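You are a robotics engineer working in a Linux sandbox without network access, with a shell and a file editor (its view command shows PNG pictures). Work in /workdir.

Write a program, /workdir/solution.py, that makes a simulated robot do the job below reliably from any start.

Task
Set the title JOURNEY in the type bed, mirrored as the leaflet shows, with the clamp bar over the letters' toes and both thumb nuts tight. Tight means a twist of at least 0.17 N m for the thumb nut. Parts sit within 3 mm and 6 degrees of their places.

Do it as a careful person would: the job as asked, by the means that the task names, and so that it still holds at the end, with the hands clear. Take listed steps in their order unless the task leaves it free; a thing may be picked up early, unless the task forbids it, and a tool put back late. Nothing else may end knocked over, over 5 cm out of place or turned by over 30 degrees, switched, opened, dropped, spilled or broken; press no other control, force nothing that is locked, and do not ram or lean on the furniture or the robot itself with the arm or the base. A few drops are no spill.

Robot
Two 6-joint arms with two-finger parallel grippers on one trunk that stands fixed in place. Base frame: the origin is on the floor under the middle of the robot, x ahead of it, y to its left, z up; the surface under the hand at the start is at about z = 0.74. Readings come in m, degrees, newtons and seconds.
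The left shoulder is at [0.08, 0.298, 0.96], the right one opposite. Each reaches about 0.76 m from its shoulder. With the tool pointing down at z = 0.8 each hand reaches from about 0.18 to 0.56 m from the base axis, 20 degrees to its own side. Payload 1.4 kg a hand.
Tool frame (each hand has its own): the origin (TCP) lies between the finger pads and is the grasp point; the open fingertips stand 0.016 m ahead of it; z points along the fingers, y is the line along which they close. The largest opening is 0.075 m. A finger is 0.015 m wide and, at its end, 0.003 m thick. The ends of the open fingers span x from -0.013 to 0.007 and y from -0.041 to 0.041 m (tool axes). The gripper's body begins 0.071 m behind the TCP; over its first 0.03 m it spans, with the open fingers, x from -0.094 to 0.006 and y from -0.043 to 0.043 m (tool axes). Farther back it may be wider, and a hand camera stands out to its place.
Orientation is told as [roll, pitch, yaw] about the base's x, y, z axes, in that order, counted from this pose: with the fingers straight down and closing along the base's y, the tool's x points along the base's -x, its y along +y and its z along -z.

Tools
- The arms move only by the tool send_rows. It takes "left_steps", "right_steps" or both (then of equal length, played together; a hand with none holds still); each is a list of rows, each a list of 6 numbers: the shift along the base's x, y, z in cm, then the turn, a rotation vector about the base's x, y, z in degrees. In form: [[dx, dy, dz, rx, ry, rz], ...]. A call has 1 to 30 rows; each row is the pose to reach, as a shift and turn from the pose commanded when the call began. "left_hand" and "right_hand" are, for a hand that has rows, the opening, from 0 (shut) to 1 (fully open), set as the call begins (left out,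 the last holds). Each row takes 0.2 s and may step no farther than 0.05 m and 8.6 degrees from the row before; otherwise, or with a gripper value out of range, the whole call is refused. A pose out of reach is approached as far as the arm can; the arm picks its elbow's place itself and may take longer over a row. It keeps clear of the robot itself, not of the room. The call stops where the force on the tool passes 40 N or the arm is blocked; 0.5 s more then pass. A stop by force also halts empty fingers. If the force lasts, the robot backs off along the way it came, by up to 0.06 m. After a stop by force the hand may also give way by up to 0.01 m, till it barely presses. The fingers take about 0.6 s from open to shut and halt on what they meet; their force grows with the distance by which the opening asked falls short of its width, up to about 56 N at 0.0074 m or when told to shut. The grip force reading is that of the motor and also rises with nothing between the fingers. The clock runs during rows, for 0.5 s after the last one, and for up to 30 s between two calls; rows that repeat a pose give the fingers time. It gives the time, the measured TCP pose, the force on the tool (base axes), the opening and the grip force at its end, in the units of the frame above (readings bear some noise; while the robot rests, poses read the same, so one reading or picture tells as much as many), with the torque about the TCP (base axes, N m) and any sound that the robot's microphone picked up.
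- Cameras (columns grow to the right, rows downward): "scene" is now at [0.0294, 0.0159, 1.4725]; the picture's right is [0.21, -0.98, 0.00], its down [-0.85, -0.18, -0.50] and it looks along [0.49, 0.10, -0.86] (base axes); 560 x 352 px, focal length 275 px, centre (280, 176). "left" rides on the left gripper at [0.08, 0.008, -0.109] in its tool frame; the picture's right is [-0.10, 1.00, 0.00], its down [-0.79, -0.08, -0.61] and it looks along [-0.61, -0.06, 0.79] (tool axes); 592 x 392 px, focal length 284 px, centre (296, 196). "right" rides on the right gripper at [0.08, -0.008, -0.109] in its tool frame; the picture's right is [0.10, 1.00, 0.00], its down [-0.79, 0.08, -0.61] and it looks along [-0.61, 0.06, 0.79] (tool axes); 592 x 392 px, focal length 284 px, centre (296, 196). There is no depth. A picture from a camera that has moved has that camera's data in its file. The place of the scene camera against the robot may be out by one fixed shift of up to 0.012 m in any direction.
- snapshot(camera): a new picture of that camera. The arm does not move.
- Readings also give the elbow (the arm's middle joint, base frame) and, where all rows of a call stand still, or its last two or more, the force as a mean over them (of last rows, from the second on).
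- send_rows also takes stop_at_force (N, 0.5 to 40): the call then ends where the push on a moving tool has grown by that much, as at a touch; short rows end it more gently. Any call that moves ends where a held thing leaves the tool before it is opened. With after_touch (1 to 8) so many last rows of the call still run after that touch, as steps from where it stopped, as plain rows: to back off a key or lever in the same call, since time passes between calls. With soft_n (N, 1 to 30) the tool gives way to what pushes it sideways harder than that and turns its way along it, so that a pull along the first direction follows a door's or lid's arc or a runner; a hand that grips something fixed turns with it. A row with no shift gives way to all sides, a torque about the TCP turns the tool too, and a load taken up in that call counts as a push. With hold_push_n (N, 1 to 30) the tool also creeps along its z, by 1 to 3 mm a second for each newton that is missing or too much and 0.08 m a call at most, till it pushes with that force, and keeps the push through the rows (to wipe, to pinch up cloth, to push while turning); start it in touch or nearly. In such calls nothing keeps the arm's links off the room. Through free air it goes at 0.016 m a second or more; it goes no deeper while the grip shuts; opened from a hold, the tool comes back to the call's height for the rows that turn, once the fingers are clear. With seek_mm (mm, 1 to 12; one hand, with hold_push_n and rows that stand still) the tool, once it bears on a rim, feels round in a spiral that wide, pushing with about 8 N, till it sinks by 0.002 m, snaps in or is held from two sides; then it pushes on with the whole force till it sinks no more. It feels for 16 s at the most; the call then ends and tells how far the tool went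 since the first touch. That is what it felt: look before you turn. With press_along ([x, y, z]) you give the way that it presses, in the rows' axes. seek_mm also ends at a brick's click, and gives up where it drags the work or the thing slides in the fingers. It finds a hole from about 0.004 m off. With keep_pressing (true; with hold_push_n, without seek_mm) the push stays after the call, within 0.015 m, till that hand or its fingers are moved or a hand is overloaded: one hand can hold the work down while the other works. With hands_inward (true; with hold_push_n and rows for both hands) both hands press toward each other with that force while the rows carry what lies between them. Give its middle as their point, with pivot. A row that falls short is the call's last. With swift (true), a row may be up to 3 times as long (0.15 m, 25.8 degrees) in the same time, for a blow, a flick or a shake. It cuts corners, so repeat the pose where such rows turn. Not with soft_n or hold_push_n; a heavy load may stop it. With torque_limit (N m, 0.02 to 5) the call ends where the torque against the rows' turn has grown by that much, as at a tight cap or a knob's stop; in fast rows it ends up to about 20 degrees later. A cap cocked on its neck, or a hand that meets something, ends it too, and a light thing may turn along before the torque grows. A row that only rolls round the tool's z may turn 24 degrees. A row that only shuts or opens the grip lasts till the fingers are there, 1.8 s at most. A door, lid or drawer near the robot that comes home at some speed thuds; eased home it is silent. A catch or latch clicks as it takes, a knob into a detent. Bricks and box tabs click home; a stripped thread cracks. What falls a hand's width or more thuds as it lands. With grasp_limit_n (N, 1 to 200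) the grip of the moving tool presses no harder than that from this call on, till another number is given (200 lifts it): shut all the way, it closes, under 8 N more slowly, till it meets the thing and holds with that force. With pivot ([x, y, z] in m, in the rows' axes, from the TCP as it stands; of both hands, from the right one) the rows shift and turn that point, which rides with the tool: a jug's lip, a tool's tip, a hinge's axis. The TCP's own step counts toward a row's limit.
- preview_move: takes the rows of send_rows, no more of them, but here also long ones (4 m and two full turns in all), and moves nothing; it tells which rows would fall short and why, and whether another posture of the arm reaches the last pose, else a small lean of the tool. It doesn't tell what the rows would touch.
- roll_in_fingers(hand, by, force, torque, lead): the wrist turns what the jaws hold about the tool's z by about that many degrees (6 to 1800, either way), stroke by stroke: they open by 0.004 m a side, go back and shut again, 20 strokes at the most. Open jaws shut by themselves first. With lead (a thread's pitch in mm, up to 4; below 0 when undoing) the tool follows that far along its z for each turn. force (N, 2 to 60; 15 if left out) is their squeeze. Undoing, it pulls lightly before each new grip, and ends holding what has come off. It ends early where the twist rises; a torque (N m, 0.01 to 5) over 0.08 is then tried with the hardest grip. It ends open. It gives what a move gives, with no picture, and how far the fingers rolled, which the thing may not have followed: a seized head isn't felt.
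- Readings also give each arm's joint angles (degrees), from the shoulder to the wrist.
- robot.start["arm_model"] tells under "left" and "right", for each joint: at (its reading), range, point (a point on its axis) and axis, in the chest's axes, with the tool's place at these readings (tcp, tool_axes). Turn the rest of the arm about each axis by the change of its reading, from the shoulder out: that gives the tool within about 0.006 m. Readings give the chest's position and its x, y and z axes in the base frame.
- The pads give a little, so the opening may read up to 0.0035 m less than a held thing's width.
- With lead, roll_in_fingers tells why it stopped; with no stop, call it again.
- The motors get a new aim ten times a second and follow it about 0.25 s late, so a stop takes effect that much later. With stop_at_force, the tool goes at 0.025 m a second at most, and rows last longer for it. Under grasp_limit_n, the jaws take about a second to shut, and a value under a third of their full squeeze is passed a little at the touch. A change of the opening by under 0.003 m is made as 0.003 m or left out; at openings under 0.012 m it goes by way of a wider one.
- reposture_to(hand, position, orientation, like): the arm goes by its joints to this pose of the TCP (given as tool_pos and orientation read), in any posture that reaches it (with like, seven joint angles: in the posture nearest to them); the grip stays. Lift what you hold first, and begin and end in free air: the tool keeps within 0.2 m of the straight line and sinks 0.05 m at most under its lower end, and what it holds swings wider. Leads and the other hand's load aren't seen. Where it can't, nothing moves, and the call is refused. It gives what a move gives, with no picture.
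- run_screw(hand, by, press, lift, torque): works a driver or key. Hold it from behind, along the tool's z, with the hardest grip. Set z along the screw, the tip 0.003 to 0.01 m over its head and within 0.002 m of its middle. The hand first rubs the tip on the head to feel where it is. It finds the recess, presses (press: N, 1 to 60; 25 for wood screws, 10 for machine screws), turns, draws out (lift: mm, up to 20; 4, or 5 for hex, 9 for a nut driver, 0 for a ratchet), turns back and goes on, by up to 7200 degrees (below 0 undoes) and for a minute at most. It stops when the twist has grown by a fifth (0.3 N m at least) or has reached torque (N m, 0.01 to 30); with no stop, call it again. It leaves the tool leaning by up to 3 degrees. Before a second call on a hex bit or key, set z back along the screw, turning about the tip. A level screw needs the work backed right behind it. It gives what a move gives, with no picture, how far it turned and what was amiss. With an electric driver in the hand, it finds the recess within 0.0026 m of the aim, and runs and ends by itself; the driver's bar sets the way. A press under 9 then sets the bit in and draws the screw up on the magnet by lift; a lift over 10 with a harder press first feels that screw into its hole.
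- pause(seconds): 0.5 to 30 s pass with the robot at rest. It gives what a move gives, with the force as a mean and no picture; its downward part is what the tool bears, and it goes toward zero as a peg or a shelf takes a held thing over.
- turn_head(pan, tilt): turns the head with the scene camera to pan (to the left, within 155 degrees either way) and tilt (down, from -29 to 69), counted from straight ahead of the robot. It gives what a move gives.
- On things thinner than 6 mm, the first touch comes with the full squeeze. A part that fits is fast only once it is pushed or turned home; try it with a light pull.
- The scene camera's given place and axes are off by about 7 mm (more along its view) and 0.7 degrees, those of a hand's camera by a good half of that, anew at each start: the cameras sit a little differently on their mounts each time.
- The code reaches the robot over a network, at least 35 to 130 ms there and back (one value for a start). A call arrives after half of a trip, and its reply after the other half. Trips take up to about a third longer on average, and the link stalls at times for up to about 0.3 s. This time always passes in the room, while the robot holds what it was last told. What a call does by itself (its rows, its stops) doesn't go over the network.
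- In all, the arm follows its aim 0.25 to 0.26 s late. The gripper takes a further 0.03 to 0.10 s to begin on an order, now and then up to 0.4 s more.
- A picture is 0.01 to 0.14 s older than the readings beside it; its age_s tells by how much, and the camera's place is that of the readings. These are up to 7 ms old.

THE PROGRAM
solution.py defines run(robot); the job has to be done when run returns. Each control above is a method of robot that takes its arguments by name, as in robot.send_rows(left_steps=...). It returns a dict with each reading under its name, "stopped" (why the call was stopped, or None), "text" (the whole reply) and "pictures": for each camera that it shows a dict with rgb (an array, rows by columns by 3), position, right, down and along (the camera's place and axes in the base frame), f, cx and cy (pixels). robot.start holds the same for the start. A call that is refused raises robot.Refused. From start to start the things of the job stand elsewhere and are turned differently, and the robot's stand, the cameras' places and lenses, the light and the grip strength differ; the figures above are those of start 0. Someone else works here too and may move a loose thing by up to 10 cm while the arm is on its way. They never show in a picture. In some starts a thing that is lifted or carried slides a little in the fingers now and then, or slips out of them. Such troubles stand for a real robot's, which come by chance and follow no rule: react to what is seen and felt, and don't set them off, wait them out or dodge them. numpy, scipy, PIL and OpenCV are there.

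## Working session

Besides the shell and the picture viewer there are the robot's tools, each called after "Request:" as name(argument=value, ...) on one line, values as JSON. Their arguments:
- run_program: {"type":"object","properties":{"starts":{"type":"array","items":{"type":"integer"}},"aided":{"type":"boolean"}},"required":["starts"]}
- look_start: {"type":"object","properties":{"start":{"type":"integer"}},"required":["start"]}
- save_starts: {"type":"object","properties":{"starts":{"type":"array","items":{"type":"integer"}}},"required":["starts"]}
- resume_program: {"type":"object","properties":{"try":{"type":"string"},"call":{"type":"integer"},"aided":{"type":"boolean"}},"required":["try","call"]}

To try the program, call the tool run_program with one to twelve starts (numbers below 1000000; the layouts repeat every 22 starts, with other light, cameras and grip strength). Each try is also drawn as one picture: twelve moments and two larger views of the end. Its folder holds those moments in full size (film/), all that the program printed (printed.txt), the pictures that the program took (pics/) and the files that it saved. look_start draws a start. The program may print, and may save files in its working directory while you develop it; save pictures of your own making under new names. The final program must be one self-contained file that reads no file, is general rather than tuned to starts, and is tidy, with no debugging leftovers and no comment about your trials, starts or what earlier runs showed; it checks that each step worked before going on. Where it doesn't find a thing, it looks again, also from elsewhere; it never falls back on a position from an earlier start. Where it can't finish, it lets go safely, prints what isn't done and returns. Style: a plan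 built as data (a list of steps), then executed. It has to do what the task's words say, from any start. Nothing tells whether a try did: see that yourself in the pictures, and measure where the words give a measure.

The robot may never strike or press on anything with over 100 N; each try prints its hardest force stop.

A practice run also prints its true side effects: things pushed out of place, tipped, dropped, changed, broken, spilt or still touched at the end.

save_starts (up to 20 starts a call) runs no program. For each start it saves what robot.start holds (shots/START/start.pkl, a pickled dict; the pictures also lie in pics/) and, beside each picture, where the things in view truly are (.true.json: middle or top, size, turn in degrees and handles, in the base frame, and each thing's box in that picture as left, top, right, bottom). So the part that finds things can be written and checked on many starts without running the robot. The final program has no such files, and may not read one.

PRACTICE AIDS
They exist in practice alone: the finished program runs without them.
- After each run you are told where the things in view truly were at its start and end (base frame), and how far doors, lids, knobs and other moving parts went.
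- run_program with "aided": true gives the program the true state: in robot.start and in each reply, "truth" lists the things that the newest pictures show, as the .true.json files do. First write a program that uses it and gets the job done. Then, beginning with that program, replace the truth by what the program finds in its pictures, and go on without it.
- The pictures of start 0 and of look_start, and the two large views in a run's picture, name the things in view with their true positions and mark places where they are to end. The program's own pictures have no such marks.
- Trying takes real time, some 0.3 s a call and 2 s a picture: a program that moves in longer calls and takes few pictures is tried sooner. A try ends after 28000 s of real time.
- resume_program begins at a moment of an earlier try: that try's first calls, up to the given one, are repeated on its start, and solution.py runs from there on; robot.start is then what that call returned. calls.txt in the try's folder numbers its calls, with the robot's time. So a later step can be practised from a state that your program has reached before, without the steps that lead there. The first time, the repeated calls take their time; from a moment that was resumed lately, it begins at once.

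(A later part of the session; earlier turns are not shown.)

```bash
cd /workdir; cat src/k_steps.py
```

```text
# ---------------------------------------------------------------- the steps of the job

def get_bearings(bench):
    """Finds the bed and the boards, and learns each arm's errors by looking at the bed from many sides."""
    for arm in bench.arms.values():
        arm.place_camera(bench.robot.start["pictures"][arm.side])
    picture = bench.scene_picture()
    bench.overview = Overview(picture, move())
    if not bench.overview.things or bench.overview.things[0].name != "bed":
        raise Trouble("the type bed is not to be seen")
    bench.bed, sightings = bench.overview.things[0], []
    rough = bench.bed.pose
    for side in SIDES:
        arm, been, seen = bench.use(side), [], 0
        while seen < 6:
            if len(been) - seen > 3:
                raise Trouble(f"the {side} camera doesn't find the type bed")
            tools = np.concatenate([bench.viewpoints(arm, [bench.bed.middle], distance) for distance in (220, 260)])
            joints = inverse(side, tools) * (1, 1, 1, 1, 1, 0.4)
            best = (np.min([length(joints - other) for other in been], 0) if been else
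                    np.abs(tools[:, :3, 1] @ rough[:3, 0]) - tools[:, 2, 2]).argmax()
            been.append(joints[best])
            arm.travel(tools[best], gap=FULL_GAP)
            view = arm.view()
            fit = sight_bed(view, arm.tool, bench.bed.pose, 24 if seen else 60, (0,) if sightings else (0, 180))
            if fit.score > BED_SEEN:
                rough = rough @ rz(180 * (fit.pose[:3, 0] @ rough[:3, 0] < 0))
                seen += 1
                sightings.append(Sighting(arm, view, fit))
                arm.place_camera(view.picture)
                bench.bed.pose, misfits = reconcile(list(bench.arms.values()), sightings, rough)
    if np.sort(misfits)[-3] > 6:
        raise Trouble("the sightings of the type bed don't agree")
    bench.scene_error = bench.bed.pose @ inv(rough)
    bench.overview = Overview(picture, bench.scene_error)
    bench.boards = [thing for thing in bench.overview.things if thing.name in BOARDS]


def take_stock(bench):
    """Looks at everything that lies on either side of the bed."""
    spots = bench.overview.spots
    for side in ("right", "left"):
        bench.survey(bench.use(side), spots[SIDES[side] * (spots[:, 1] - bench.bed.middle[1]) > 0])


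def slot(name):
    """A letter's place in the bed's frame, in the row that runs from right to left."""
    before = sum(WIDTHS[other] for other in TITLE[:TITLE.index(name)])
    return move(sum(map(WIDTHS.get, TITLE)) / 2 - before - WIDTHS[name] / 2, REAR - 1 - HALF_DEPTH, FLOOR)


NUTS = {"first nut": 1, "second nut": -1}
PLACES = {**{name: slot(name) for name in TITLE}, "bar": move(0, STUD_Y, LEDGE_TOP + 0.3),
          **{key: move(end * STUD_X, STUD_Y, LEDGE_TOP + 0.3 + BAR_THICKNESS) for key, end in NUTS.items()}}


def working_strain(bench, beds):
    """What it costs the arms to set the row and the nuts, and to turn these, with the bed at these poses."""
    def best(side, place, turns, nods=(0, 10, 20, 30)):
        arm = bench.arms[side]
        tools = beds[:, None] @ np.array([place @ rz(turn) @ DOWN @ ry(-nod) @ move(z=-TIP)
                                          for turn in turns for nod in nods])
        return np.minimum((arm.strain(tools) + arm.nearness(tools)).min(1), 50)

    total = sum(best("left", PLACES[name] @ move(z=14), (0, 180)) for name in "JRY") / 2
    for key in NUTS:
        total += best("right", PLACES[key] @ move(z=14), range(0, 360, 30)) / 2
        total += np.min([sum(best(side, PLACES[key] @ move(z=5), (turn, turn + 180), [0]) for turn in (0, 60, 120))
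                         for side in SIDES], 0) / 5
    return total


def sweeping_cost(bench, shifts):
    """What it costs to slide the bed by these shifts, for the things that it would push along."""
    ways = shifts[:, None, None] * np.linspace(0, 1, 17)[:, None, None]
    costs = np.zeros(len(shifts))
    for thing in bench.boards + bench.loose:
        outline = at(thing.pose, thing.shape.points[::7]) * (1, 1, 0) + (0, 0, TABLE + FLOOR / 2)
        clear = bench.bed.distance(outline - ways).min(-1)
        pushed = np.maximum.accumulate(clear < np.minimum(clear[:, :1] - 0.5, 6), 1).mean(1) * length(shifts)
        costs += (pushed / 10) ** 2 * (0.3 if thing.name in (*TITLE, "bar", "nut") else 1)
    return costs


def slide_bed(bench, shift):
    """Slides the bed over the table by its rear fence."""
    def costs(arm):
        return (bench.strain(arm, tools, grips.width + OPENING) + grips.cost + arm.strain(move(*shift) @ tools)
                + np.minimum(arm.nearness(move(*shift + 45 * unit(shift)) @ tools), 4)
                + length(np.cross(unit(shift), tools[:, :3, 3] - bench.bed.middle)[:, 2:]) / 25)

    grips = grips_on("bed")
    tools = bench.bed.pose @ grips.tool
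    arm = bench.use(min(SIDES, key=lambda side: costs(bench.arms[side]).min()))
    if np.isinf(costs(arm).min()):
        raise Trouble("neither hand can get a grip on the type bed")
    grip = grips.pick(costs(arm).argmin())
    arm.travel(bench.bed.pose @ grip.tool @ move(z=-STANDOFF), gap=grip.width + OPENING)
    if not bench.see_bed(arm.view(), arm):
        bench.find_bed(arm)
        raise Trouble("the type bed isn't where it was")
    arm.reach(bench.bed.pose @ grip.tool @ move(z=-22), 1.5)
    arm.reach(bench.bed.pose @ grip.tool)
    arm.shut(grip.width, 200)
    bench.bed.pose = level(move(*arm.drag(shift)) @ bench.bed.pose, TABLE)
    arm.let_go()
    bench.find_bed(arm)


def bring_bed_near(bench):
    """Draws the bed to where both arms can work on it."""
    shifts = disc(240, 15)
    for _ in range(8):
        strains = working_strain(bench, np.array([move(*shift) @ bench.bed.pose for shift in shifts]))
        here = strains[length(shifts).argmin()]
        fair = strains <= here
        costs = strains[fair] + sweeping_cost(bench, shifts[fair]) + length(shifts[fair]) / 100
        if here < costs.min() + 1:
            return
        shift = shifts[fair][costs.argmin()]
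        slide_bed(bench, shift * min(1, 110 / length(shift)))


def room_for(bench, name):
    """Between which x a letter's middle can lie, given the fences and the letters already set."""
    def edges(names, side):
        return [bench.parts[other].pose[0, 3] + side * WIDTHS[other] / 2 for other in names if other in bench.parts]

    before, after = TITLE.split(name)
    return (max([-POCKET_END] + edges(after, 1)) + WIDTHS[name] / 2,
            min([POCKET_END] + edges(before, -1)) - WIDTHS[name] / 2)


def see_part(bench, view, key):
    """The pose in the bed's frame that a part shows near where it was thought to be, and how sure that is."""
    part = bench.parts[key]
    others = [thing for other, thing in zip(bench.parts, bench.mounted) if other != key]
    trust = belief(3, (3, 3, 1.5)) if key in WIDTHS else belief(3, (0.7, 0.7, 4))
    shifts = disc(4, 1) if key in WIDTHS else disc(1, 1, range(-8, 5))
    fit = view.behind(others + [bench.bed]).search(part.shape, [bench.bed.pose @ part.pose], shifts, trust, 1,
                                                   (2, 2, 1.5, 1, 1))[0]
    return inv(bench.bed.pose) @ fit.pose, fit.score


def sits(bench, view, key):
    """Whether a part shows in its place, or for a nut on its way down there; if so, its pose is brought up to date."""
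    seen, score = see_part(bench, view, key)
    if key in WIDTHS:
        miss = apart(seen @ move(z=FACE), PLACES[key] @ move(z=FACE))
        fine = length(miss[:3]) < 7 and (np.abs(miss[3:]) < (4, 2.8, 4)).all()
        seated = level(seen @ move(z=FACE), FLOOR)
    else:
        miss = apart(seen, PLACES[key])
        fine = tilt(seen) < 5 and length(miss[3:5]) < 3 and miss[5] < (3 if key == "bar" else 9.5)
        seated = move(z=miss[5]) @ PLACES[key]
    if fine and score > 0.62:
        bench.parts[key].pose = seated
    return fine and score > 0.62


def inspect(bench, arm, keys, from_here=True):
    """Makes sure that these parts sit in their places; those that no picture shows so count as loose again."""
    def views():
        if from_here and bench.see_bed(view := arm.view(), arm):
            yield view
        yield from bench.views_of_bed(arm, np.mean([PLACES[key][:3, 3] for key in keys], 0), 190)

    doubts = 0
    for view in itertools.islice(views(), 3):
        keys = [key for key in keys if not sits(bench, view, key)]
        doubts += 1
        if not keys:
            return
    if not doubts:
        raise Trouble("the type bed is not to be seen")
    for key in keys:
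        bench.dismount(key)
    raise Trouble(f"not in place: {', '.join(keys)}")


def leave(bench, arm, key, frame):
    """Lets go of the held part, which is to be at this pose in the bed's frame, and checks that it is."""
    bench.parts[key] = Thing(arm.load.name, frame)
    arm.ease(2)
    arm.let_go()
    inspect(bench, arm, [key])


def check_bed(bench):
    """Looks over what has been set, and clears the bed of anything that is out of place."""
    def strays():
        return [thing for thing in bench.loose if bench.on_bed(thing.middle) and thing.score > 0.65]

    if bench.parts:
        inspect(bench, bench.use("right"), list(bench.parts), from_here=False)
    if any(key in bench.parts for key in NUTS) and not all(key in bench.parts for key in (*TITLE, "bar")):
        raise Trouble("a nut is on while a part under it is out of place")
    if "bar" in bench.parts and not all(name in bench.parts for name in TITLE):
        bench.dismount("bar")
    if spots := [place for place in [thing.middle for thing in bench.loose] + bench.lost if bench.on_bed(place)]:
        bench.survey(bench.use("right"), np.array(spots) * (1, 1, 0) + (0, 0, TABLE + 25), thorough=True)
    for _ in range(8):
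        if not strays():
            return
        clear_away(bench, max(strays(), key=lambda thing: thing.middle[2]))
    raise Trouble("the bed couldn't be cleared")


def set_letter(bench, name, toward):
    """Lowers a letter onto the ledge, slides it back and down into the bed, and snugs it toward one end of the row."""
    arm, goal = fetch(bench, name, [PLACES[name]])
    low, high = room_for(bench, name)
    margin = min(7, (high - low) / 2)
    entry = move((high - margin if toward > 0 else low + margin) - goal[0, 3], -3, BODY) @ goal
    feel_in(bench, arm, entry, np.outer(np.arange(-3, 3.1, 1.5), (1, 0, 0)),
            lambda: held_at(bench, arm)[2, 3] < entry[2, 3] - 5)
    work(bench, arm, [(0, 0, FLOOR + 3 - held_at(bench, arm)[2, 3])])
    for push in (12, 16, 20):
        arm.ease(0.5)
        back = goal[1, 3] + push - held_at(bench, arm)[1, 3]
        work(bench, arm, [(0, back, 0), (0, back - 3, -11)])
        if held_at(bench, arm)[2, 3] < FLOOR + 7 and caught(bench, arm):
            work(bench, arm, [(0, 4, -5), (toward * (margin + 11), 4, -5)])
            return leave(bench, arm, name, move(held_at(bench, arm)[0, 3] - goal[0, 3], 0.5) @ goal)
    raise Trouble(f"the {name} doesn't go down into the bed")


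def over_studs(frame):
    return move(z=STUD_TOP - frame[2, 3]) @ frame


def lay_bar(bench):
    """Feels with the bar's holes for the studs and rocks it down onto the toes."""
    def goes_down():
        before, height = np.inf, held_at(bench, arm)[2, 3]
        while LEDGE_TOP + 2 < height < before - 1:
            arm.ease(3)
            work(bench, arm, [(0, 10, 0), (0, -10, 0), (0, 0, -7)])
            before, height = height, held_at(bench, arm)[2, 3]
        return height < LEDGE_TOP + 5

    arm, goal = fetch(bench, "bar", [over_studs(PLACES["bar"]) @ rz(turn) for turn in (0, 180)])
    feel_in(bench, arm, goal, disc(2.2, 1.5), goes_down)
    leave(bench, arm, "bar", PLACES["bar"])


def put_nut(bench, key):
    """Sets a nut, hub down, on the plain tip of its stud."""
    arm, goal = fetch(bench, "nut", [over_studs(PLACES[key]) @ rz(turn) for turn in range(0, 360, 15)])
    feel_in(bench, arm, goal, disc(2.8, 1.4), lambda: caught(bench, arm))
    leave(bench, arm, key, move(z=5) @ PLACES[key])


def sweep_round(bench, arm, key):
    """The longest clockwise sweep of a hand round a nut, as poses in the bed's frame, and how good it is."""
    sweep = np.array([PLACES[key] @ move(z=9 + TIP) @ rz(-turn) @ DOWN for turn in np.arange(0, 720, 7.5)])
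    tools = bench.bed.pose @ sweep
    runs, _ = ndimage.label((arm.slack(tools) > 4) & (arm.ahead_of_body(tools) > 3))
    longest = runs == 1 + np.bincount(runs, minlength=2)[1:].argmax()
    return sweep[longest], (1 / (2 + arm.strain(tools) + arm.nearness(tools)))[longest].sum()


def twist_home(arm, tool):
    """Turns a nut in small steps with the hardest grip; tells whether it holds against more than the twist asked."""
    arm.follow([tool @ rz(-5)])
    arm.reach(tool @ rz(-5))
    friction = max(0, np.mean([arm.twist(2.5) for _ in range(2)]))
    arm.shut(2 * NUT_RADIUS, 200)
    torques = [arm.twist(2.5) - friction]
    while len(torques) < 14 and min(torques[-2:]) < 1.9 * TIGHT:
        torques.append(arm.twist(2.5) - friction)
    arm.ease()
    arm.loosen(2 * NUT_RADIUS)
    return np.sort(torques)[-3:].mean() > 1.4 * TIGHT


def tighten(bench, key):
    """Spins a nut down stroke by stroke till it stops the hand, then twists it tight."""
    def is_down():
        return bench.parts[key].pose[2, 3] < PLACES[key][2, 3] + 3

    arm = bench.use(max(SIDES, key=lambda side: sweep_round(bench, bench.arms[side], key)[1]))
    sweep, _ = sweep_round(bench, arm, key)
    if len(sweep) < 8:
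        raise Trouble(f"neither hand has room to turn the {key}")
    arm.travel(bench.bed.pose @ sweep[0] @ move(z=-STANDOFF), gap=2 * NUT_RADIUS + OPENING)
    inspect(bench, arm, [key])
    tools, middle, stopped = bench.bed.pose @ sweep, len(sweep) // 2 - 2, is_down()
    arm.travel(tools[0] @ move(z=-20))
    arm.reach(tools[0])
    for _ in range(480 // len(tools)):
        if not stopped:
            arm.shut(2 * NUT_RADIUS)
            stopped = not arm.follow(move(z=-2) @ tools, torque_limit=0.12)
            arm.loosen(2 * NUT_RADIUS)
        if stopped and twist_home(arm, tools[middle]):
            break
        arm.follow(tools[middle::-1] if stopped else tools[::-1])
        stopped = False
    else:
        raise Trouble(f"the {key} doesn't come tight")
    arm.back_off()
    for from_here in (True, False):
        inspect(bench, arm, [key], from_here)
        if is_down():
            return
    raise Trouble(f"the {key} is stuck before it is down on the bar")


def clear_hands(bench):
    bench.use(None)


class Step(typing.NamedTuple):
    aim: str
    action: typing.Callable
    details: tuple = ()
    part: str = None        # what the step adds to the bed; it is due again if that is later found out of place


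PLAN = [
    Step("find the type bed", get_bearings),
    Step("find the parts", take_stock),
    Step("draw the bed within reach", bring_bed_near),
    Step("have the bed in order", check_bed),
    *(Step(f"set the {name}", set_letter, (name, toward), name)
      for name, toward in zip("JOURYEN", (1, 1, 1, 1, -1, -1, 1))),
    Step("check the row", check_bed),
    Step("lay the clamp bar", lay_bar, (), "bar"),
    Step("check the row under the bar", check_bed),
    *(step for key in NUTS for step in (Step(f"put on the {key}", put_nut, (key,), key),
                                        Step(f"tighten the {key}", tighten, (key,), key))),
    Step("check the whole", check_bed),
    Step("take the hands away", clear_hands),
]
ATTEMPTS = 7


def run(robot):
    bench, finished, failures = Bench(robot), set(), collections.Counter()
    while due := [step for step in PLAN if step not in finished]:
        step = due[0]
        if failures[step] == ATTEMPTS:
            print("Not done:", "; ".join(step.aim for step in due))
            return
        try:
            step.action(bench, *step.details)
            finished.add(step)
        except (Trouble, robot.Refused, ValueError) as trouble:
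            print(f"Trying to {step.aim}: {trouble}.")
            failures[step] += 1
            recover(bench)
            finished = {step for step in finished if step.action != check_bed}
        finished = {step for step in finished if step.part in (None, *bench.parts)}
    print("Done.")
```

```bash
cd /workdir; cat src/j_handling.py
```

```text
# ---------------------------------------------------------------- taking things and putting them down

def take(bench, arm, thing, frame, grip):
    """Takes a thing and lifts it; gives False if at a close look it lies otherwise than was thought."""
    arm.travel(frame @ grip.tool @ move(z=-STANDOFF), gap=grip.width + OPENING)
    bench.look(arm, thing)
    now = min((other for other in bench.loose if other.name == thing.name),
              key=lambda other: length(other.middle - thing.middle), default=None)
    if now is None:
        return False
    turned, seen = min(((length(apart(alike, frame)[:3]), alike) for alike in now.alike_poses()), key=lambda p: p[0])
    tool = seen @ grip.tool
    if turned > 12 or length(now.middle - thing.middle) > 12 or arm.slack(tool) < -2:
        return False
    arm.reach(tool @ move(z=-22), 1.5)
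    if not arm.reach(tool):
        raise Trouble(f"something keeps the fingers from the {thing.name}")
    bench.loose.remove(now)
    bench.lost.append(now.middle)
    arm.shut(grip.width)
    arm.load = Thing(thing.name, inv(grip.tool))
    arm.follow([move(z=36) @ arm.tool], 12)
    bench.see_load(arm.view(), arm)
    bench.lost.pop()
    return True


def put_down(bench, arm, wanted=None):
    """Puts the held thing on the bare table: turned as wanted if the hand allows, else flat, else as it comes."""
    arm.follow([arm.raised(arm.tool)], 15)
    load, place = arm.load, bench.free_place(arm, arm.load)
    flat = [laid_flat(load.name, tool @ load.pose)[0] for tool in (arm.tool, DOWN)]
    ways = [(rz(turn) @ way, cost) for way, cost in zip(flat + [DOWN @ load.pose], (8, 10, 18))
            for turn in range(0, 360, 15)]
    if wanted is not None:
        ways += [(lean(toward, slant) @ rz(turn) @ laid_flat(load.name, wanted)[0], slant / 10 + abs(turn) / 15)
                 for toward in range(0, 360, 45) for slant in (0, 7, 14, 21) for turn in (-15, 0, 15)]
    drops = np.array([resting(load.shape, way, place, TABLE) for way, _ in ways])
    tools = drops @ inv(load.pose)
    costs = np.minimum(bench.strain(arm, tools, arm.gap + OPENING) + [cost for _, cost in ways],
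                       arm.strain(tools) + 200 + 100 * tools[:, 2, 2])
    best = (costs + bench.cramp(load, drops)).argmin()
    arm.travel(move(z=20) @ tools[best])
    arm.reach(move(z=4) @ tools[best], 2)
    arm.touch_down()
    arm.let_go()
    bench.loose.append(Thing(load.name, laid_flat(load.name, drops[best])[0], SURE))


def rake(bench, thing):
    """Draws a thing that no grip can get at toward a free place, under the tips of the shut fingers."""
    def costs(arm):
        return bench.strain(arm, tools, 0) + arm.strain(move(z=-12) @ tools)

    top = move(*thing.middle[:2], at(thing.pose, thing.shape.corners)[:, 2].max() + 9)
    tools = np.array([top @ lean(toward, -away) @ rz(turn) @ DOWN @ move(z=-TIP) for toward in range(0, 360, 15)
                      for away in range(0, 75, 8) for turn in range(0, 360, 30)])
    arm = bench.use(min(SIDES, key=lambda side: costs(bench.arms[side]).min()))
    if np.isinf(costs(arm).min()):
        thing.score = DOUBTFUL
        raise Trouble(f"neither hand can get at the {thing.name}")
    tool, way = tools[costs(arm).argmin()], (bench.free_place(arm, thing) - thing.middle) * (1, 1, 0)
    arm.travel(move(z=20) @ tool, gap=0, grasp_limit_n=GRIP_FORCE)
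    arm.reach(tool)
    arm.touch_down(7)
    arm.shift(np.r_[0, 0, 0, 50 * unit(way)], give=50)
    arm.follow([move(z=STANDOFF) @ arm.tool], 10)
    bench.loose.remove(thing)
    bench.survey(arm, np.array([thing.middle + 30 * unit(way)]), thorough=True)


def clear_away(bench, thing):
    """Takes a thing by any grip, with whichever hand can get at it, and puts it on the bare table."""
    for side in sorted(SIDES, key=lambda side: side != arm_for(thing.name)):
        if plan := plan_grip(bench, bench.arms[side], thing, 0 * grips_on(thing.name).cost):
            arm = bench.use(side)
            if take(bench, arm, thing, *plan[:2]):
                put_down(bench, arm)
            return
    rake(bench, thing)


def fetch(bench, name, goals):
    """Takes a thing so that it can go to one of these poses in the bed, turning it on the table first if need be."""
    def goal_costs(grips, thing):
        tools = bench.bed.pose @ np.array(goals)[:, None] @ grips.tool
        opened, shut = (bench.strain(arm, tools, grips.width + opening, thing) for opening in (OPENING, -3))
        return (opened + np.minimum(shut, opened + 20)) / 2 + unfitness(name, inv(bench.bed.pose) @ tools)

    for attempt in range(10):
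        arm = bench.use(arm_for(name))
        things = bench.find(arm, name)
        for thing in things:
            costs = goal_costs(grips_on(thing.name), thing).min(0)
            if np.isinf(costs).all():
                raise Trouble(f"the {arm.side} hand can't get to the place for the {name}")
            if plan := plan_grip(bench, arm, thing, costs):
                break
        else:
            clear_away(bench, things[0])
            continue
        frame, grip, drop = plan
        if not take(bench, arm, thing, frame, grip):
            arm.barred += [frame @ grip.tool] * (attempt > 4)
        elif drop is None:
            return arm, goals[goal_costs(grip.pick(None), thing).argmin()]
        else:
            put_down(bench, arm, drop)
    raise Trouble(f"the {name} couldn't be taken the right way up")


def unfitness(name, tools):
    """What it costs to bring a part to its place with the tool at these poses in the bed's frame."""
    along, upright = np.abs(tools[..., 0, 1]), -tools[..., 2, 2]
    if name in LETTERS:
        return np.where(along < 0.1, 8 * (1 - upright), np.inf)
    if name == "bar":
        return 3 * (1 - along) + 8 * (1 - upright)
    return 1 - along + 12 * (1 - upright)


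def held_at(bench, arm):
    """The held part's pose in the bed's frame."""
    return inv(bench.bed.pose) @ arm.tool @ arm.load.pose


def tool_for(bench, arm, frame):
    return bench.bed.pose @ frame @ inv(arm.load.pose)


def hover(bench, arm, goal):
    """Brings the held part to a pose in the bed's frame, going by pictures that show them both."""
    if length(apart(held_at(bench, arm), goal)[3:]) > 30:
        arm.travel(tool_for(bench, arm, goal))
    for _ in range(5):
        arm.reach(tool_for(bench, arm, goal), 2)
        view = arm.view()
        bench.see_load(view, arm)
        if not bench.see_bed(view, arm):
            bench.find_bed(arm)
            arm.travel(tool_for(bench, arm, goal))
            continue
        miss = apart(held_at(bench, arm), goal)
        if length(miss[3:]) < 3 and length(miss[:3]) < 2:
            return
    raise Trouble(f"the {arm.load.name} couldn't be lined up with the bed")


def work(bench, arm, shifts, step=4):
    """Moves a hand's aim through these shifts along the bed's axes; the soft joints let the part feel its way."""
    aims = [arm.aim]
    for shift in shifts:
        aims += between(aims[-1], move(*bench.bed.pose[:3, :3] @ shift) @ arm.aim, step)
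    arm.send(aims[1:] + aims[-1:])


def caught(bench, arm):
    """Whether the held part has sunk into or onto something, so that it can't be pushed from side to side."""
    arm.ease(-1)
    places = [arm.read[:2, 3]]
    for shift in (11, -22, 11):
        work(bench, arm, [(0, shift, 0)], 6)
        places.append(arm.read[:2, 3])
        if spatial.distance.pdist(places).max() > 7.5:
            return False
    return True


def feel_in(bench, arm, goal, offsets, is_in):
    """Sets the held part down at one offset after another from a pose in the bed's frame, till it sinks in."""
    hover(bench, arm, move(z=18) @ goal)
    for _ in range(3):
        hover(bench, arm, move(z=8) @ goal)
        arm.reach(tool_for(bench, arm, move(z=4) @ goal), 0.8)
        work(bench, arm, [(0, 0, -16 - arm.lag[2])], 3)
        pressed, shift, drifts, top = arm.aim, np.zeros(3), [], 1.0
        for offset in [*sorted(offsets, key=length), None]:
            miss = apart(held_at(bench, arm), goal)[3:]
            if miss[2] < top - 2.3 and length(miss[:2]) < 6 and is_in():
                return
            drifts.append(miss * (1, 1, 0) - shift)
            if offset is not None:
                shift, top = offset - np.mean(drifts, 0), miss[2]
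                arm.dab(move(*bench.bed.pose[:3, :3] @ shift) @ pressed, 18)
        arm.follow([move(z=20) @ arm.tool], 8)
    raise Trouble(f"the {arm.load.name} doesn't go into its place")


def withdraw(bench, arm, on_the_spot):
    """Eases a hand, puts down what it still holds, and brings it up clear of the table."""
    arm.rest()
    arm.ease()
    if arm.load and arm.gap > 8 and not on_the_spot:
        put_down(bench, arm)
    elif arm.load or arm.tool[2, 3] < TRAVEL_HEIGHT:
        bench.lost += [arm.tool[:3, 3]] if arm.load else []
        if arm.load and arm.gap > 8:
            arm.touch_down()
        arm.let_go()


def recover(bench):
    for arm in bench.arms.values():
        for attempt in range(4):
            try:
                withdraw(bench, arm, attempt > 1)
                break
            except (Trouble, bench.robot.Refused) as trouble:
                print(f"Withdrawing: {trouble}.")
```

```bash
cd /workdir; cat src/a_geometry.py src/d_arm.py
```

```text
"""Sets the title JOURNEY in the type bed, lays the clamp bar over the toes and tightens both thumb nuts.

Lengths are in mm, angles in degrees, poses are 4 x 4 matrices in the base frame. Things are found by fitting
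edge models of them to the pictures; the job itself is the list PLAN at the end of the file.
"""
import collections
import copy
import functools
import itertools
import math
import typing

import cv2
import numpy as np
from scipy import ndimage, optimize, spatial
from scipy.spatial.transform import Rotation

TITLE = "JOURNEY"
TIGHT = 0.17                    # N m
TABLE = 740.0
TRAVEL_HEIGHT = TABLE + 58      # nothing on the hand or in it travels lower than this
SIDES = {"left": 1, "right": -1}


class Trouble(Exception):
    """An attempt at a step went wrong; the step may be tried again."""


# ---------------------------------------------------------------- poses

def move(x=0.0, y=0.0, z=0.0):
    return np.array([[1.0, 0, 0, x], [0, 1, 0, y], [0, 0, 1, z], [0, 0, 0, 1]])


def rx(angle):
    c, s = math.cos(math.radians(angle)), math.sin(math.radians(angle))
    return np.array([[1, 0, 0, 0], [0, c, -s, 0], [0, s, c, 0], [0, 0, 0, 1]])


def ry(angle):
    c, s = math.cos(math.radians(angle)), math.sin(math.radians(angle))
    return np.array([[c, 0, s, 0], [0, 1, 0, 0], [-s, 0, c, 0], [0, 0, 0, 1]])


def rz(angle):
    c, s = math.cos(math.radians(angle)), math.sin(math.radians(angle))
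    return np.array([[c, -s, 0, 0], [s, c, 0, 0], [0, 0, 1, 0], [0, 0, 0, 1]])


def pose(rotation, place=(0, 0, 0)):
    result = move(*place)
    result[:3, :3] = rotation[:3, :3]
    return result


def inv(frame):
    return pose(frame[:3, :3].T, -frame[:3, 3] @ frame[:3, :3])


def at(frame, points):
    return np.asarray(points, float) @ frame[:3, :3].T + frame[:3, 3]


def at_each(frames, points):
    return points @ frames[..., :3, :3].swapaxes(-1, -2) + frames[..., None, :3, 3]


def nudge(frame, change):
    """Turns a pose about its own origin by change[:3] and shifts it by change[3:], both in base axes."""
    return pose(cv2.Rodrigues(np.radians(change[:3]))[0] @ frame[:3, :3], frame[:3, 3] + change[3:])


def apart(a, b):
    """The change that nudges b into a."""
    return np.r_[Rotation.from_matrix(a[:3, :3] @ b[:3, :3].T).as_rotvec(degrees=True), a[:3, 3] - b[:3, 3]]


def between(a, b, step, turn=8.0):
    """Poses along the straight way from a to b, each no more than this step and turn from the last."""
    change = apart(b, a)
    count = max(1, math.ceil(max(length(change[:3]) / turn, length(change[3:]) / step)))
    return [nudge(a, change * (i + 1) / count) for i in range(count)]


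def length(vectors):
    return np.linalg.norm(vectors, axis=-1)


def unit(vectors):
    vectors = np.asarray(vectors, float)
    return vectors / np.maximum(length(vectors), 1e-12)[..., None]


def angle_between(a, b):
    return np.degrees(np.arccos(np.clip(unit(a) @ unit(b), -1, 1)))


def tilt(frame):
    return math.degrees(math.acos(max(-1.0, min(1.0, frame[2, 2]))))


def heading(frame):
    return math.degrees(math.atan2(frame[1, 0], frame[0, 0]))


def level(frame, height):
    """The same pose, lying flat at this height."""
    return move(*frame[:2, 3], height) @ rz(heading(frame))


def lean(toward, angle):
    return rz(toward) @ ry(angle) @ rz(-toward)


def belief(degrees, millimetres):
    """The information matrix of a pose that is known this well."""
    return np.diag(np.r_[np.broadcast_to(degrees, 3), np.broadcast_to(millimetres, 3)] ** -2.0)


def disc(radius, step, heights=(0,)):
    ticks = np.arange(-(radius // step), radius // step + 1) * step
    points = np.stack(np.meshgrid(ticks, ticks, heights, indexing="ij"), -1).reshape(-1, 3)
    return points[length(points[:, :2]) <= radius * 1.05]


# ---------------------------------------------------------------- the arms' joints

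DOWN = np.diag([-1.0, 1, -1, 1])
JOINT_LOW = np.array([-145.0, -85, 28, -86, 5, -116])       # a little inside the joints' ranges
JOINT_HIGH = np.array([170.0, 115, 152, 86, 175, 116])
JOINT_PLAY = np.array([1.5, 1.5, 8, 1.5, 1.5, 1.5])         # how far past these an aim may still lie


def forward(side, q):
    s = SIDES[side]
    return (move(60, 300 * s, 960) @ rz(-s * q[0]) @ move(20) @ ry(q[1]) @ move(z=264) @ ry(q[2] - 90)
            @ move(245, 0, 60) @ ry(q[3] - 90) @ move(z=-74) @ rx(s * (q[4] - 90)) @ rz(s * q[5])
            @ move(-44, 0, -166.3) @ DOWN)


def inverse(side, tools):
    """Joint angles for one tool pose or many; beyond the reach the elbow comes out straighter than it can be."""
    s = SIDES[side]
    x, y, z = np.moveaxis(tools[..., :3, :] @ (-44, 0, -166.3, 1) - (60, 300 * s, 960), -1, 0)
    azimuth = np.arctan2(y, x)
    hand = np.moveaxis(tools @ DOWN, (-2, -1), (0, 1))
    ahead = np.cos(azimuth) * hand[0] + np.sin(azimuth) * hand[1]
    across = np.cos(azimuth) * hand[1] - np.sin(azimuth) * hand[0]
    pitch = np.arctan2(ahead[2], hand[2, 2])
    out, up = np.hypot(x, y) - 20 + 74 * np.sin(pitch), z + 74 * np.cos(pitch)
    upper, fore = 264.0, math.hypot(245, 60)
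    bend = np.arccos(np.clip((out ** 2 + up ** 2 - upper ** 2 - fore ** 2) / (2 * upper * fore), -1, 1))
    shoulder = np.arctan2(out, up) - np.arctan2(fore * np.sin(bend), upper + fore * np.cos(bend))
    elbow = bend + math.atan2(60, 245)
    return np.degrees(np.stack([-s * azimuth, shoulder, elbow, pitch + np.pi - shoulder - elbow,
                                np.pi / 2 - s * np.arcsin(np.clip(across[2], -1, 1)),
                                s * np.arctan2(across[0], across[1])], -1))

# ---------------------------------------------------------------- an arm

GRIP_FORCE = 25
OPENING = 11.0          # how much wider than a thing the fingers open
STANDOFF = 45.0         # from this far back the hand's camera has a thing in full view
GAZE = np.array([-math.sin(math.radians(20)), 0, math.cos(math.radians(20))])   # a ray well clear of the fingers


def squeeze(room, ample):
    """What it costs to have only so much room: nothing where it is ample, inf where there is none."""
    return np.where(room > 0, 3.5 * np.maximum(0, 1 - room / ample) ** 2, np.inf)


class Arm:
    """Takes and gives true poses; read and aim are what the motors read and were last told."""

    def __init__(self, robot, side):
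        self.robot, self.side = robot, side
        self.set_errors(np.zeros(9))
        self.mount, self.mount_score = MOUNTS[side], 0.6
        self.load = None
        self.barred = []        # poses that the arm was kept from
        self.take(robot.start)
        self.aim = self.read

    def take(self, reply):
        turn = Rotation.from_euler("xyz", reply[f"{self.side}_orientation"], degrees=True).as_matrix()
        self.read = pose(turn, 1000 * np.array(reply[f"{self.side}_tool_pos"])) @ DOWN
        self.gap = 1000 * reply[f"{self.side}_finger_gap"]
        self.reply = reply

    def set_errors(self, errors):
        """Six joint zeros and a shift; beyond that the readings are taken to be right in place at the home pose."""
        home = move(380, 255 * SIDES[self.side], 1025) @ DOWN
        self.zero = errors[:6]
        self.offset = move(*(home - forward(self.side, inverse(self.side, home) + self.zero))[:3, 3] + errors[6:])

    def true(self, read):
        return self.offset @ forward(self.side, inverse(self.side, read) + self.zero)

    def told_joints(self, tools):
        return inverse(self.side, inv(self.offset) @ tools) - self.zero

    def told(self, tool):
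        return forward(self.side, self.told_joints(tool))

    @property
    def tool(self):
        return self.true(self.read)

    @property
    def lag(self):
        return apart(self.aim, self.read)[3:]

    def slack(self, tools):
        """By how many degrees the tightest joint is inside its range at these poses, in truth and by its reading."""
        joints = np.array([inverse(self.side, tools), self.told_joints(tools)])
        return np.minimum(joints - JOINT_LOW, JOINT_HIGH - joints).min((0, -1))

    def ahead_of_body(self, tools):
        """How far the hand at these poses is ahead of the robot's base, over which the hand's camera can pass."""
        near = move(240, 100 * SIDES[self.side], 780) @ DOWN
        points = hand_points(np.array([tools, self.told(near) @ inv(near) @ tools]))
        over = np.maximum(points[..., 2] - 820, 0) * np.where(HAND[:, 0] > 50, 2, 0.5)
        return (points[..., 0] + over).min((0, -1)) - 180

    def strain(self, tools):
        """What it costs to work at these poses: little near the vertical with room to spare, inf out of reach."""
        slack = self.slack(np.array([tools, move(z=STANDOFF) @ tools, tools @ move(z=-STANDOFF)])).min(0)
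        costs = squeeze(slack, 20) + np.interp(-tools[..., 2, 2], (0.3, 0.55, 1), (15, 1.35, 0), left=np.inf)
        for tool in self.barred:
            costs += 5 * (np.abs(tools - tool)[..., :3, :] < (0.3, 0.3, 0.2, 60)).all((-2, -1))
        return costs

    def nearness(self, tools):
        """What it costs to work this near to the robot's body."""
        return squeeze(np.minimum(self.ahead_of_body(tools), self.ahead_of_body(tools @ move(z=-STANDOFF))), 15)

    def outward(self, place):
        return math.degrees(math.atan2(place[1] - 300 * SIDES[self.side], place[0] - 60))

    def in_range(self, aim):
        joints = inverse(self.side, aim)
        possible = np.clip(joints, JOINT_LOW - JOINT_PLAY, JOINT_HIGH + JOINT_PLAY)
        return aim if (possible == joints).all() else forward(self.side, possible)

    def rows(self, aims):
        return {f"{self.side}_steps": [[*change[3:] / 10, *change[:3]]
                                       for change in (apart(aim, self.aim) for aim in aims)]}

    def send(self, aims, gap=None, give=28, **options):
        """Plays the aims as rows; the hand may end as far as give from the last. False if a torque limit ends them."""
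        if gap is not None:
            options[f"{self.side}_hand"], self.load = min(1.0, gap / FULL_GAP), None
        aims = [self.aim] + [self.in_range(aim) for aim in aims]
        aims = [row for pair in zip(aims, aims[1:]) for row in between(*pair, 45, 8.4)]
        while aims:
            count = 30 if all(length(apart(aim, self.aim)[:3]) < 90 for aim in aims[:30]) else 15
            part, aims = aims[:count], aims[count:]
            self.take(self.robot.send_rows(**self.rows(part), **options))
            self.aim, stop = part[-1], self.reply["stopped"]
            if stop or f"{self.side} hand out of reach" in self.reply["text"]:
                self.aim, stop = self.read, stop or "out of reach"
            elif length(self.lag) > give:
                stop = "it fell short"
            if stop and "torque grew" in stop:
                return False
            if stop:
                self.barred.append(self.true(part[-1]))
                raise Trouble(f"the {self.side} arm was held up ({stop})")
        return True

    def follow(self, tools, step=40, **options):
        aims = [self.aim]
        for tool in tools:
            aims += between(aims[-1], self.told(tool), step)
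        return self.send(aims[1:] + aims[-1:], **options)

    def raised(self, tool, ahead=-np.inf, arch=0.0):
        """The same pose, moved up and ahead as far as the hand and its load need to travel."""
        heights = hand_points(tool)[:, 2]
        if self.load:
            heights = np.r_[heights, at(tool @ self.load.pose, self.load.shape.corners)[:, 2]]
        lifts = [move(z=max(0, TRAVEL_HEIGHT + extra - heights.min())) for extra in (arch, arch / 2, 0)]
        tool = next((lift for lift in lifts if self.slack(lift @ tool) > 0), lifts[-1]) @ tool
        return move(max(0, ahead - self.ahead_of_body(tool))) @ tool

    def travel(self, goal, **options):
        """Goes by the joints in a low arch, starting and stopping gently, and keeps clear of the robot's body."""
        ends = [self.raised(tool) for tool in (self.true(self.aim), goal)]
        first, last = (inverse(self.side, tool) for tool in ends)
        fronts = [min(25, self.ahead_of_body(tool)) for tool in ends]
        trial = [forward(self.side, q) for q in np.linspace(first, last, 9)]
        steps = 8 * np.array([apart(a, b) for a, b in zip(trial, trial[1:])])
        count = 3 + int(max(length(steps[:, :3]).max() / 7, length(steps[:, 3:]).max() / (24 if self.load else 32),
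                            np.abs(last - first)[:3].max() / 5))
        paces = np.minimum(np.arange(count + 1), np.arange(count + 1, 0, -1)).clip(0, 3)
        arch = min(25, length(ends[0][:3, 3] - ends[1][:3, 3]) / 6)
        self.follow([self.raised(forward(self.side, first + share * (last - first)), np.interp(share, (0, 1), fronts),
                                 arch * min(1, 6 * share, 6 - 6 * share))
                     for share in paces.cumsum() / paces.sum()], **options)
        if length(apart(self.told(goal), self.aim)[3:]) > 1:
            self.follow([goal], 15)

    def shift(self, change, step=6, **options):
        aims = between(self.aim, nudge(self.aim, change), step)
        self.send(aims + aims[-1:], **options)

    def reach(self, goal, within=1.0):
        """Goes straight to a pose nearby, aiming past it by as much as the soft joints lag; tells if it got near."""
        for _ in range(5):
            miss = apart(self.told(goal), self.read)
            if length(miss[3:] * (1, 1, 0.7)) < within and length(miss[:3]) < within:
                break
            self.shift(miss * (1 if length(miss[3:]) > 5 else 0.7))
            if length(self.lag) > 11:
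                self.ease()
                break
        return length(apart(self.told(goal), self.read)[3:]) < 8

    def touch_down(self, press=1):
        """Lowers the hand till it, or what it holds, rests on something."""
        free = self.lag[2]
        while self.lag[2] > free - 6 and self.tool[2, 3] > TABLE:
            self.shift(np.r_[0, 0, 0, 0, 0, -7], 4)
        self.ease(press)

    def dab(self, aim, lift):
        """Lifts the hand and lowers it to this aim, always from one side, so that the joints' friction repeats."""
        above = move(z=lift) @ aim
        aside = move(*at(rz(self.outward(aim[:3, 3])), (0, 7, 0))) @ above
        lifted = move(z=above[2, 3] - self.aim[2, 3]) @ self.aim
        self.send([lifted, aside, above, above] + between(above, aim, 4) + [aim])

    def ease(self, press=0.0):
        """Aims the hand at where it is, or just below, so that it won't spring away when it lets go."""
        self.send(between(self.aim, move(z=-press) @ self.read, 15), give=np.inf)

    def drag(self, shift):
        """Slides what the fingers hold over the table, easing it up the more it sticks; gives how far it came."""
        start, way = self.read, unit(shift)
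        for _ in range(14 + int(length(shift) / 10)):
            done = (self.read - start)[:3, 3] @ way
            ahead = way * min(done + 20, length(shift) + 3) + (0, 0, 2 + max(0, length(self.lag) - 40) / 15)
            change = 0.8 * apart(move(*ahead) @ start, self.read)
            aim = nudge(self.aim, change)
            if (done > length(shift) - 5 or length(apart(aim, self.read)[3:]) > 130
                    or self.slack(self.true(aim)) < 0 or self.ahead_of_body(self.true(aim)) < -5):
                break
            self.shift(change, give=np.inf)
        self.ease(self.read[2, 3] - start[2, 3] + 1)
        return (self.read - start)[:3, 3]

    def rest(self):
        self.take(self.robot.pause(seconds=0.5))

    def shut(self, width, force=GRIP_FORCE):
        self.send([self.aim] * 3, gap=0, grasp_limit_n=force)
        if not width - 4.5 < self.gap < width + 3.5:
            raise Trouble(f"the {self.side} fingers shut to {self.gap:.0f} mm on something {width:.0f} mm wide")

    def loosen(self, width=0):
        self.send([self.aim] * 3, gap=max(self.gap, width) + OPENING)

    def back_off(self):
        self.follow([self.tool @ move(z=-STANDOFF)], 15)

    def let_go(self):
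        self.loosen()
        self.back_off()

    def twist(self, angle):
        """Turns the hand a little about its fingers' length; gives the torque against that turn, in N m."""
        self.send([self.aim @ rz(angle)] * 3)
        return -self.read[:3, 2] @ self.reply[f"{self.side}_torque"]

    def view(self):
        """A picture from the hand's camera, with the gripper masked out."""
        tool = self.tool
        view = View(self.robot.snapshot(camera=self.side)["pictures"][self.side], tool @ self.mount)
        for sign, heights in itertools.product((-1, 1), ((TIP, -12), (-12, -57))):
            view.cover(at(tool, finger_corners(self.gap, sign, heights)))
        view.cover(at(tool, list(itertools.product((-90, 7), (-62, 62), (-58, -72)))))
        return view

    def place_camera(self, picture):
        """Learns from the fully open fingers in a picture where the camera sits on the hand."""
        view, fingers = View(picture, MOUNTS[self.side]), fingers_shape()
        guess, _ = view.scan(fingers, move(), disc(12, 1.5, np.arange(-16.5, 17, 1.5)), 60)
        fit = view.fit(fingers, guess, belief(0.25, 5), expected=move())
        if fit.score > self.mount_score:
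            self.mount, self.mount_score = inv(fit.pose) @ MOUNTS[self.side], fit.score

    def viewpoints(self, target, distance):
        """Poses in reach from which the camera has the target at this distance, above the fingers."""
        back = move(*-self.mount[:3, 3] - distance * GAZE)
        tools = [move(*target) @ lean(self.outward(target), -away) @ rz(turn) @ DOWN @ ry(nod) @ back
                 for away in (0, 15, 30, -15) for nod in (0, 20) for turn in range(0, 360, 20)]
        tools = np.array(tools)
        clear = (hand_points(tools)[..., 2].min(1) > TRAVEL_HEIGHT) & (self.ahead_of_body(tools) > 20)
        return tools[clear & (self.slack(tools) > 5)]

    def park(self):
        sign = SIDES[self.side]
        spot = move(220, 530 * sign, 950) @ rz(50 * sign) @ DOWN
        if length(apart(self.read, spot)[3:]) > 60:
            self.travel(self.true(spot))
```

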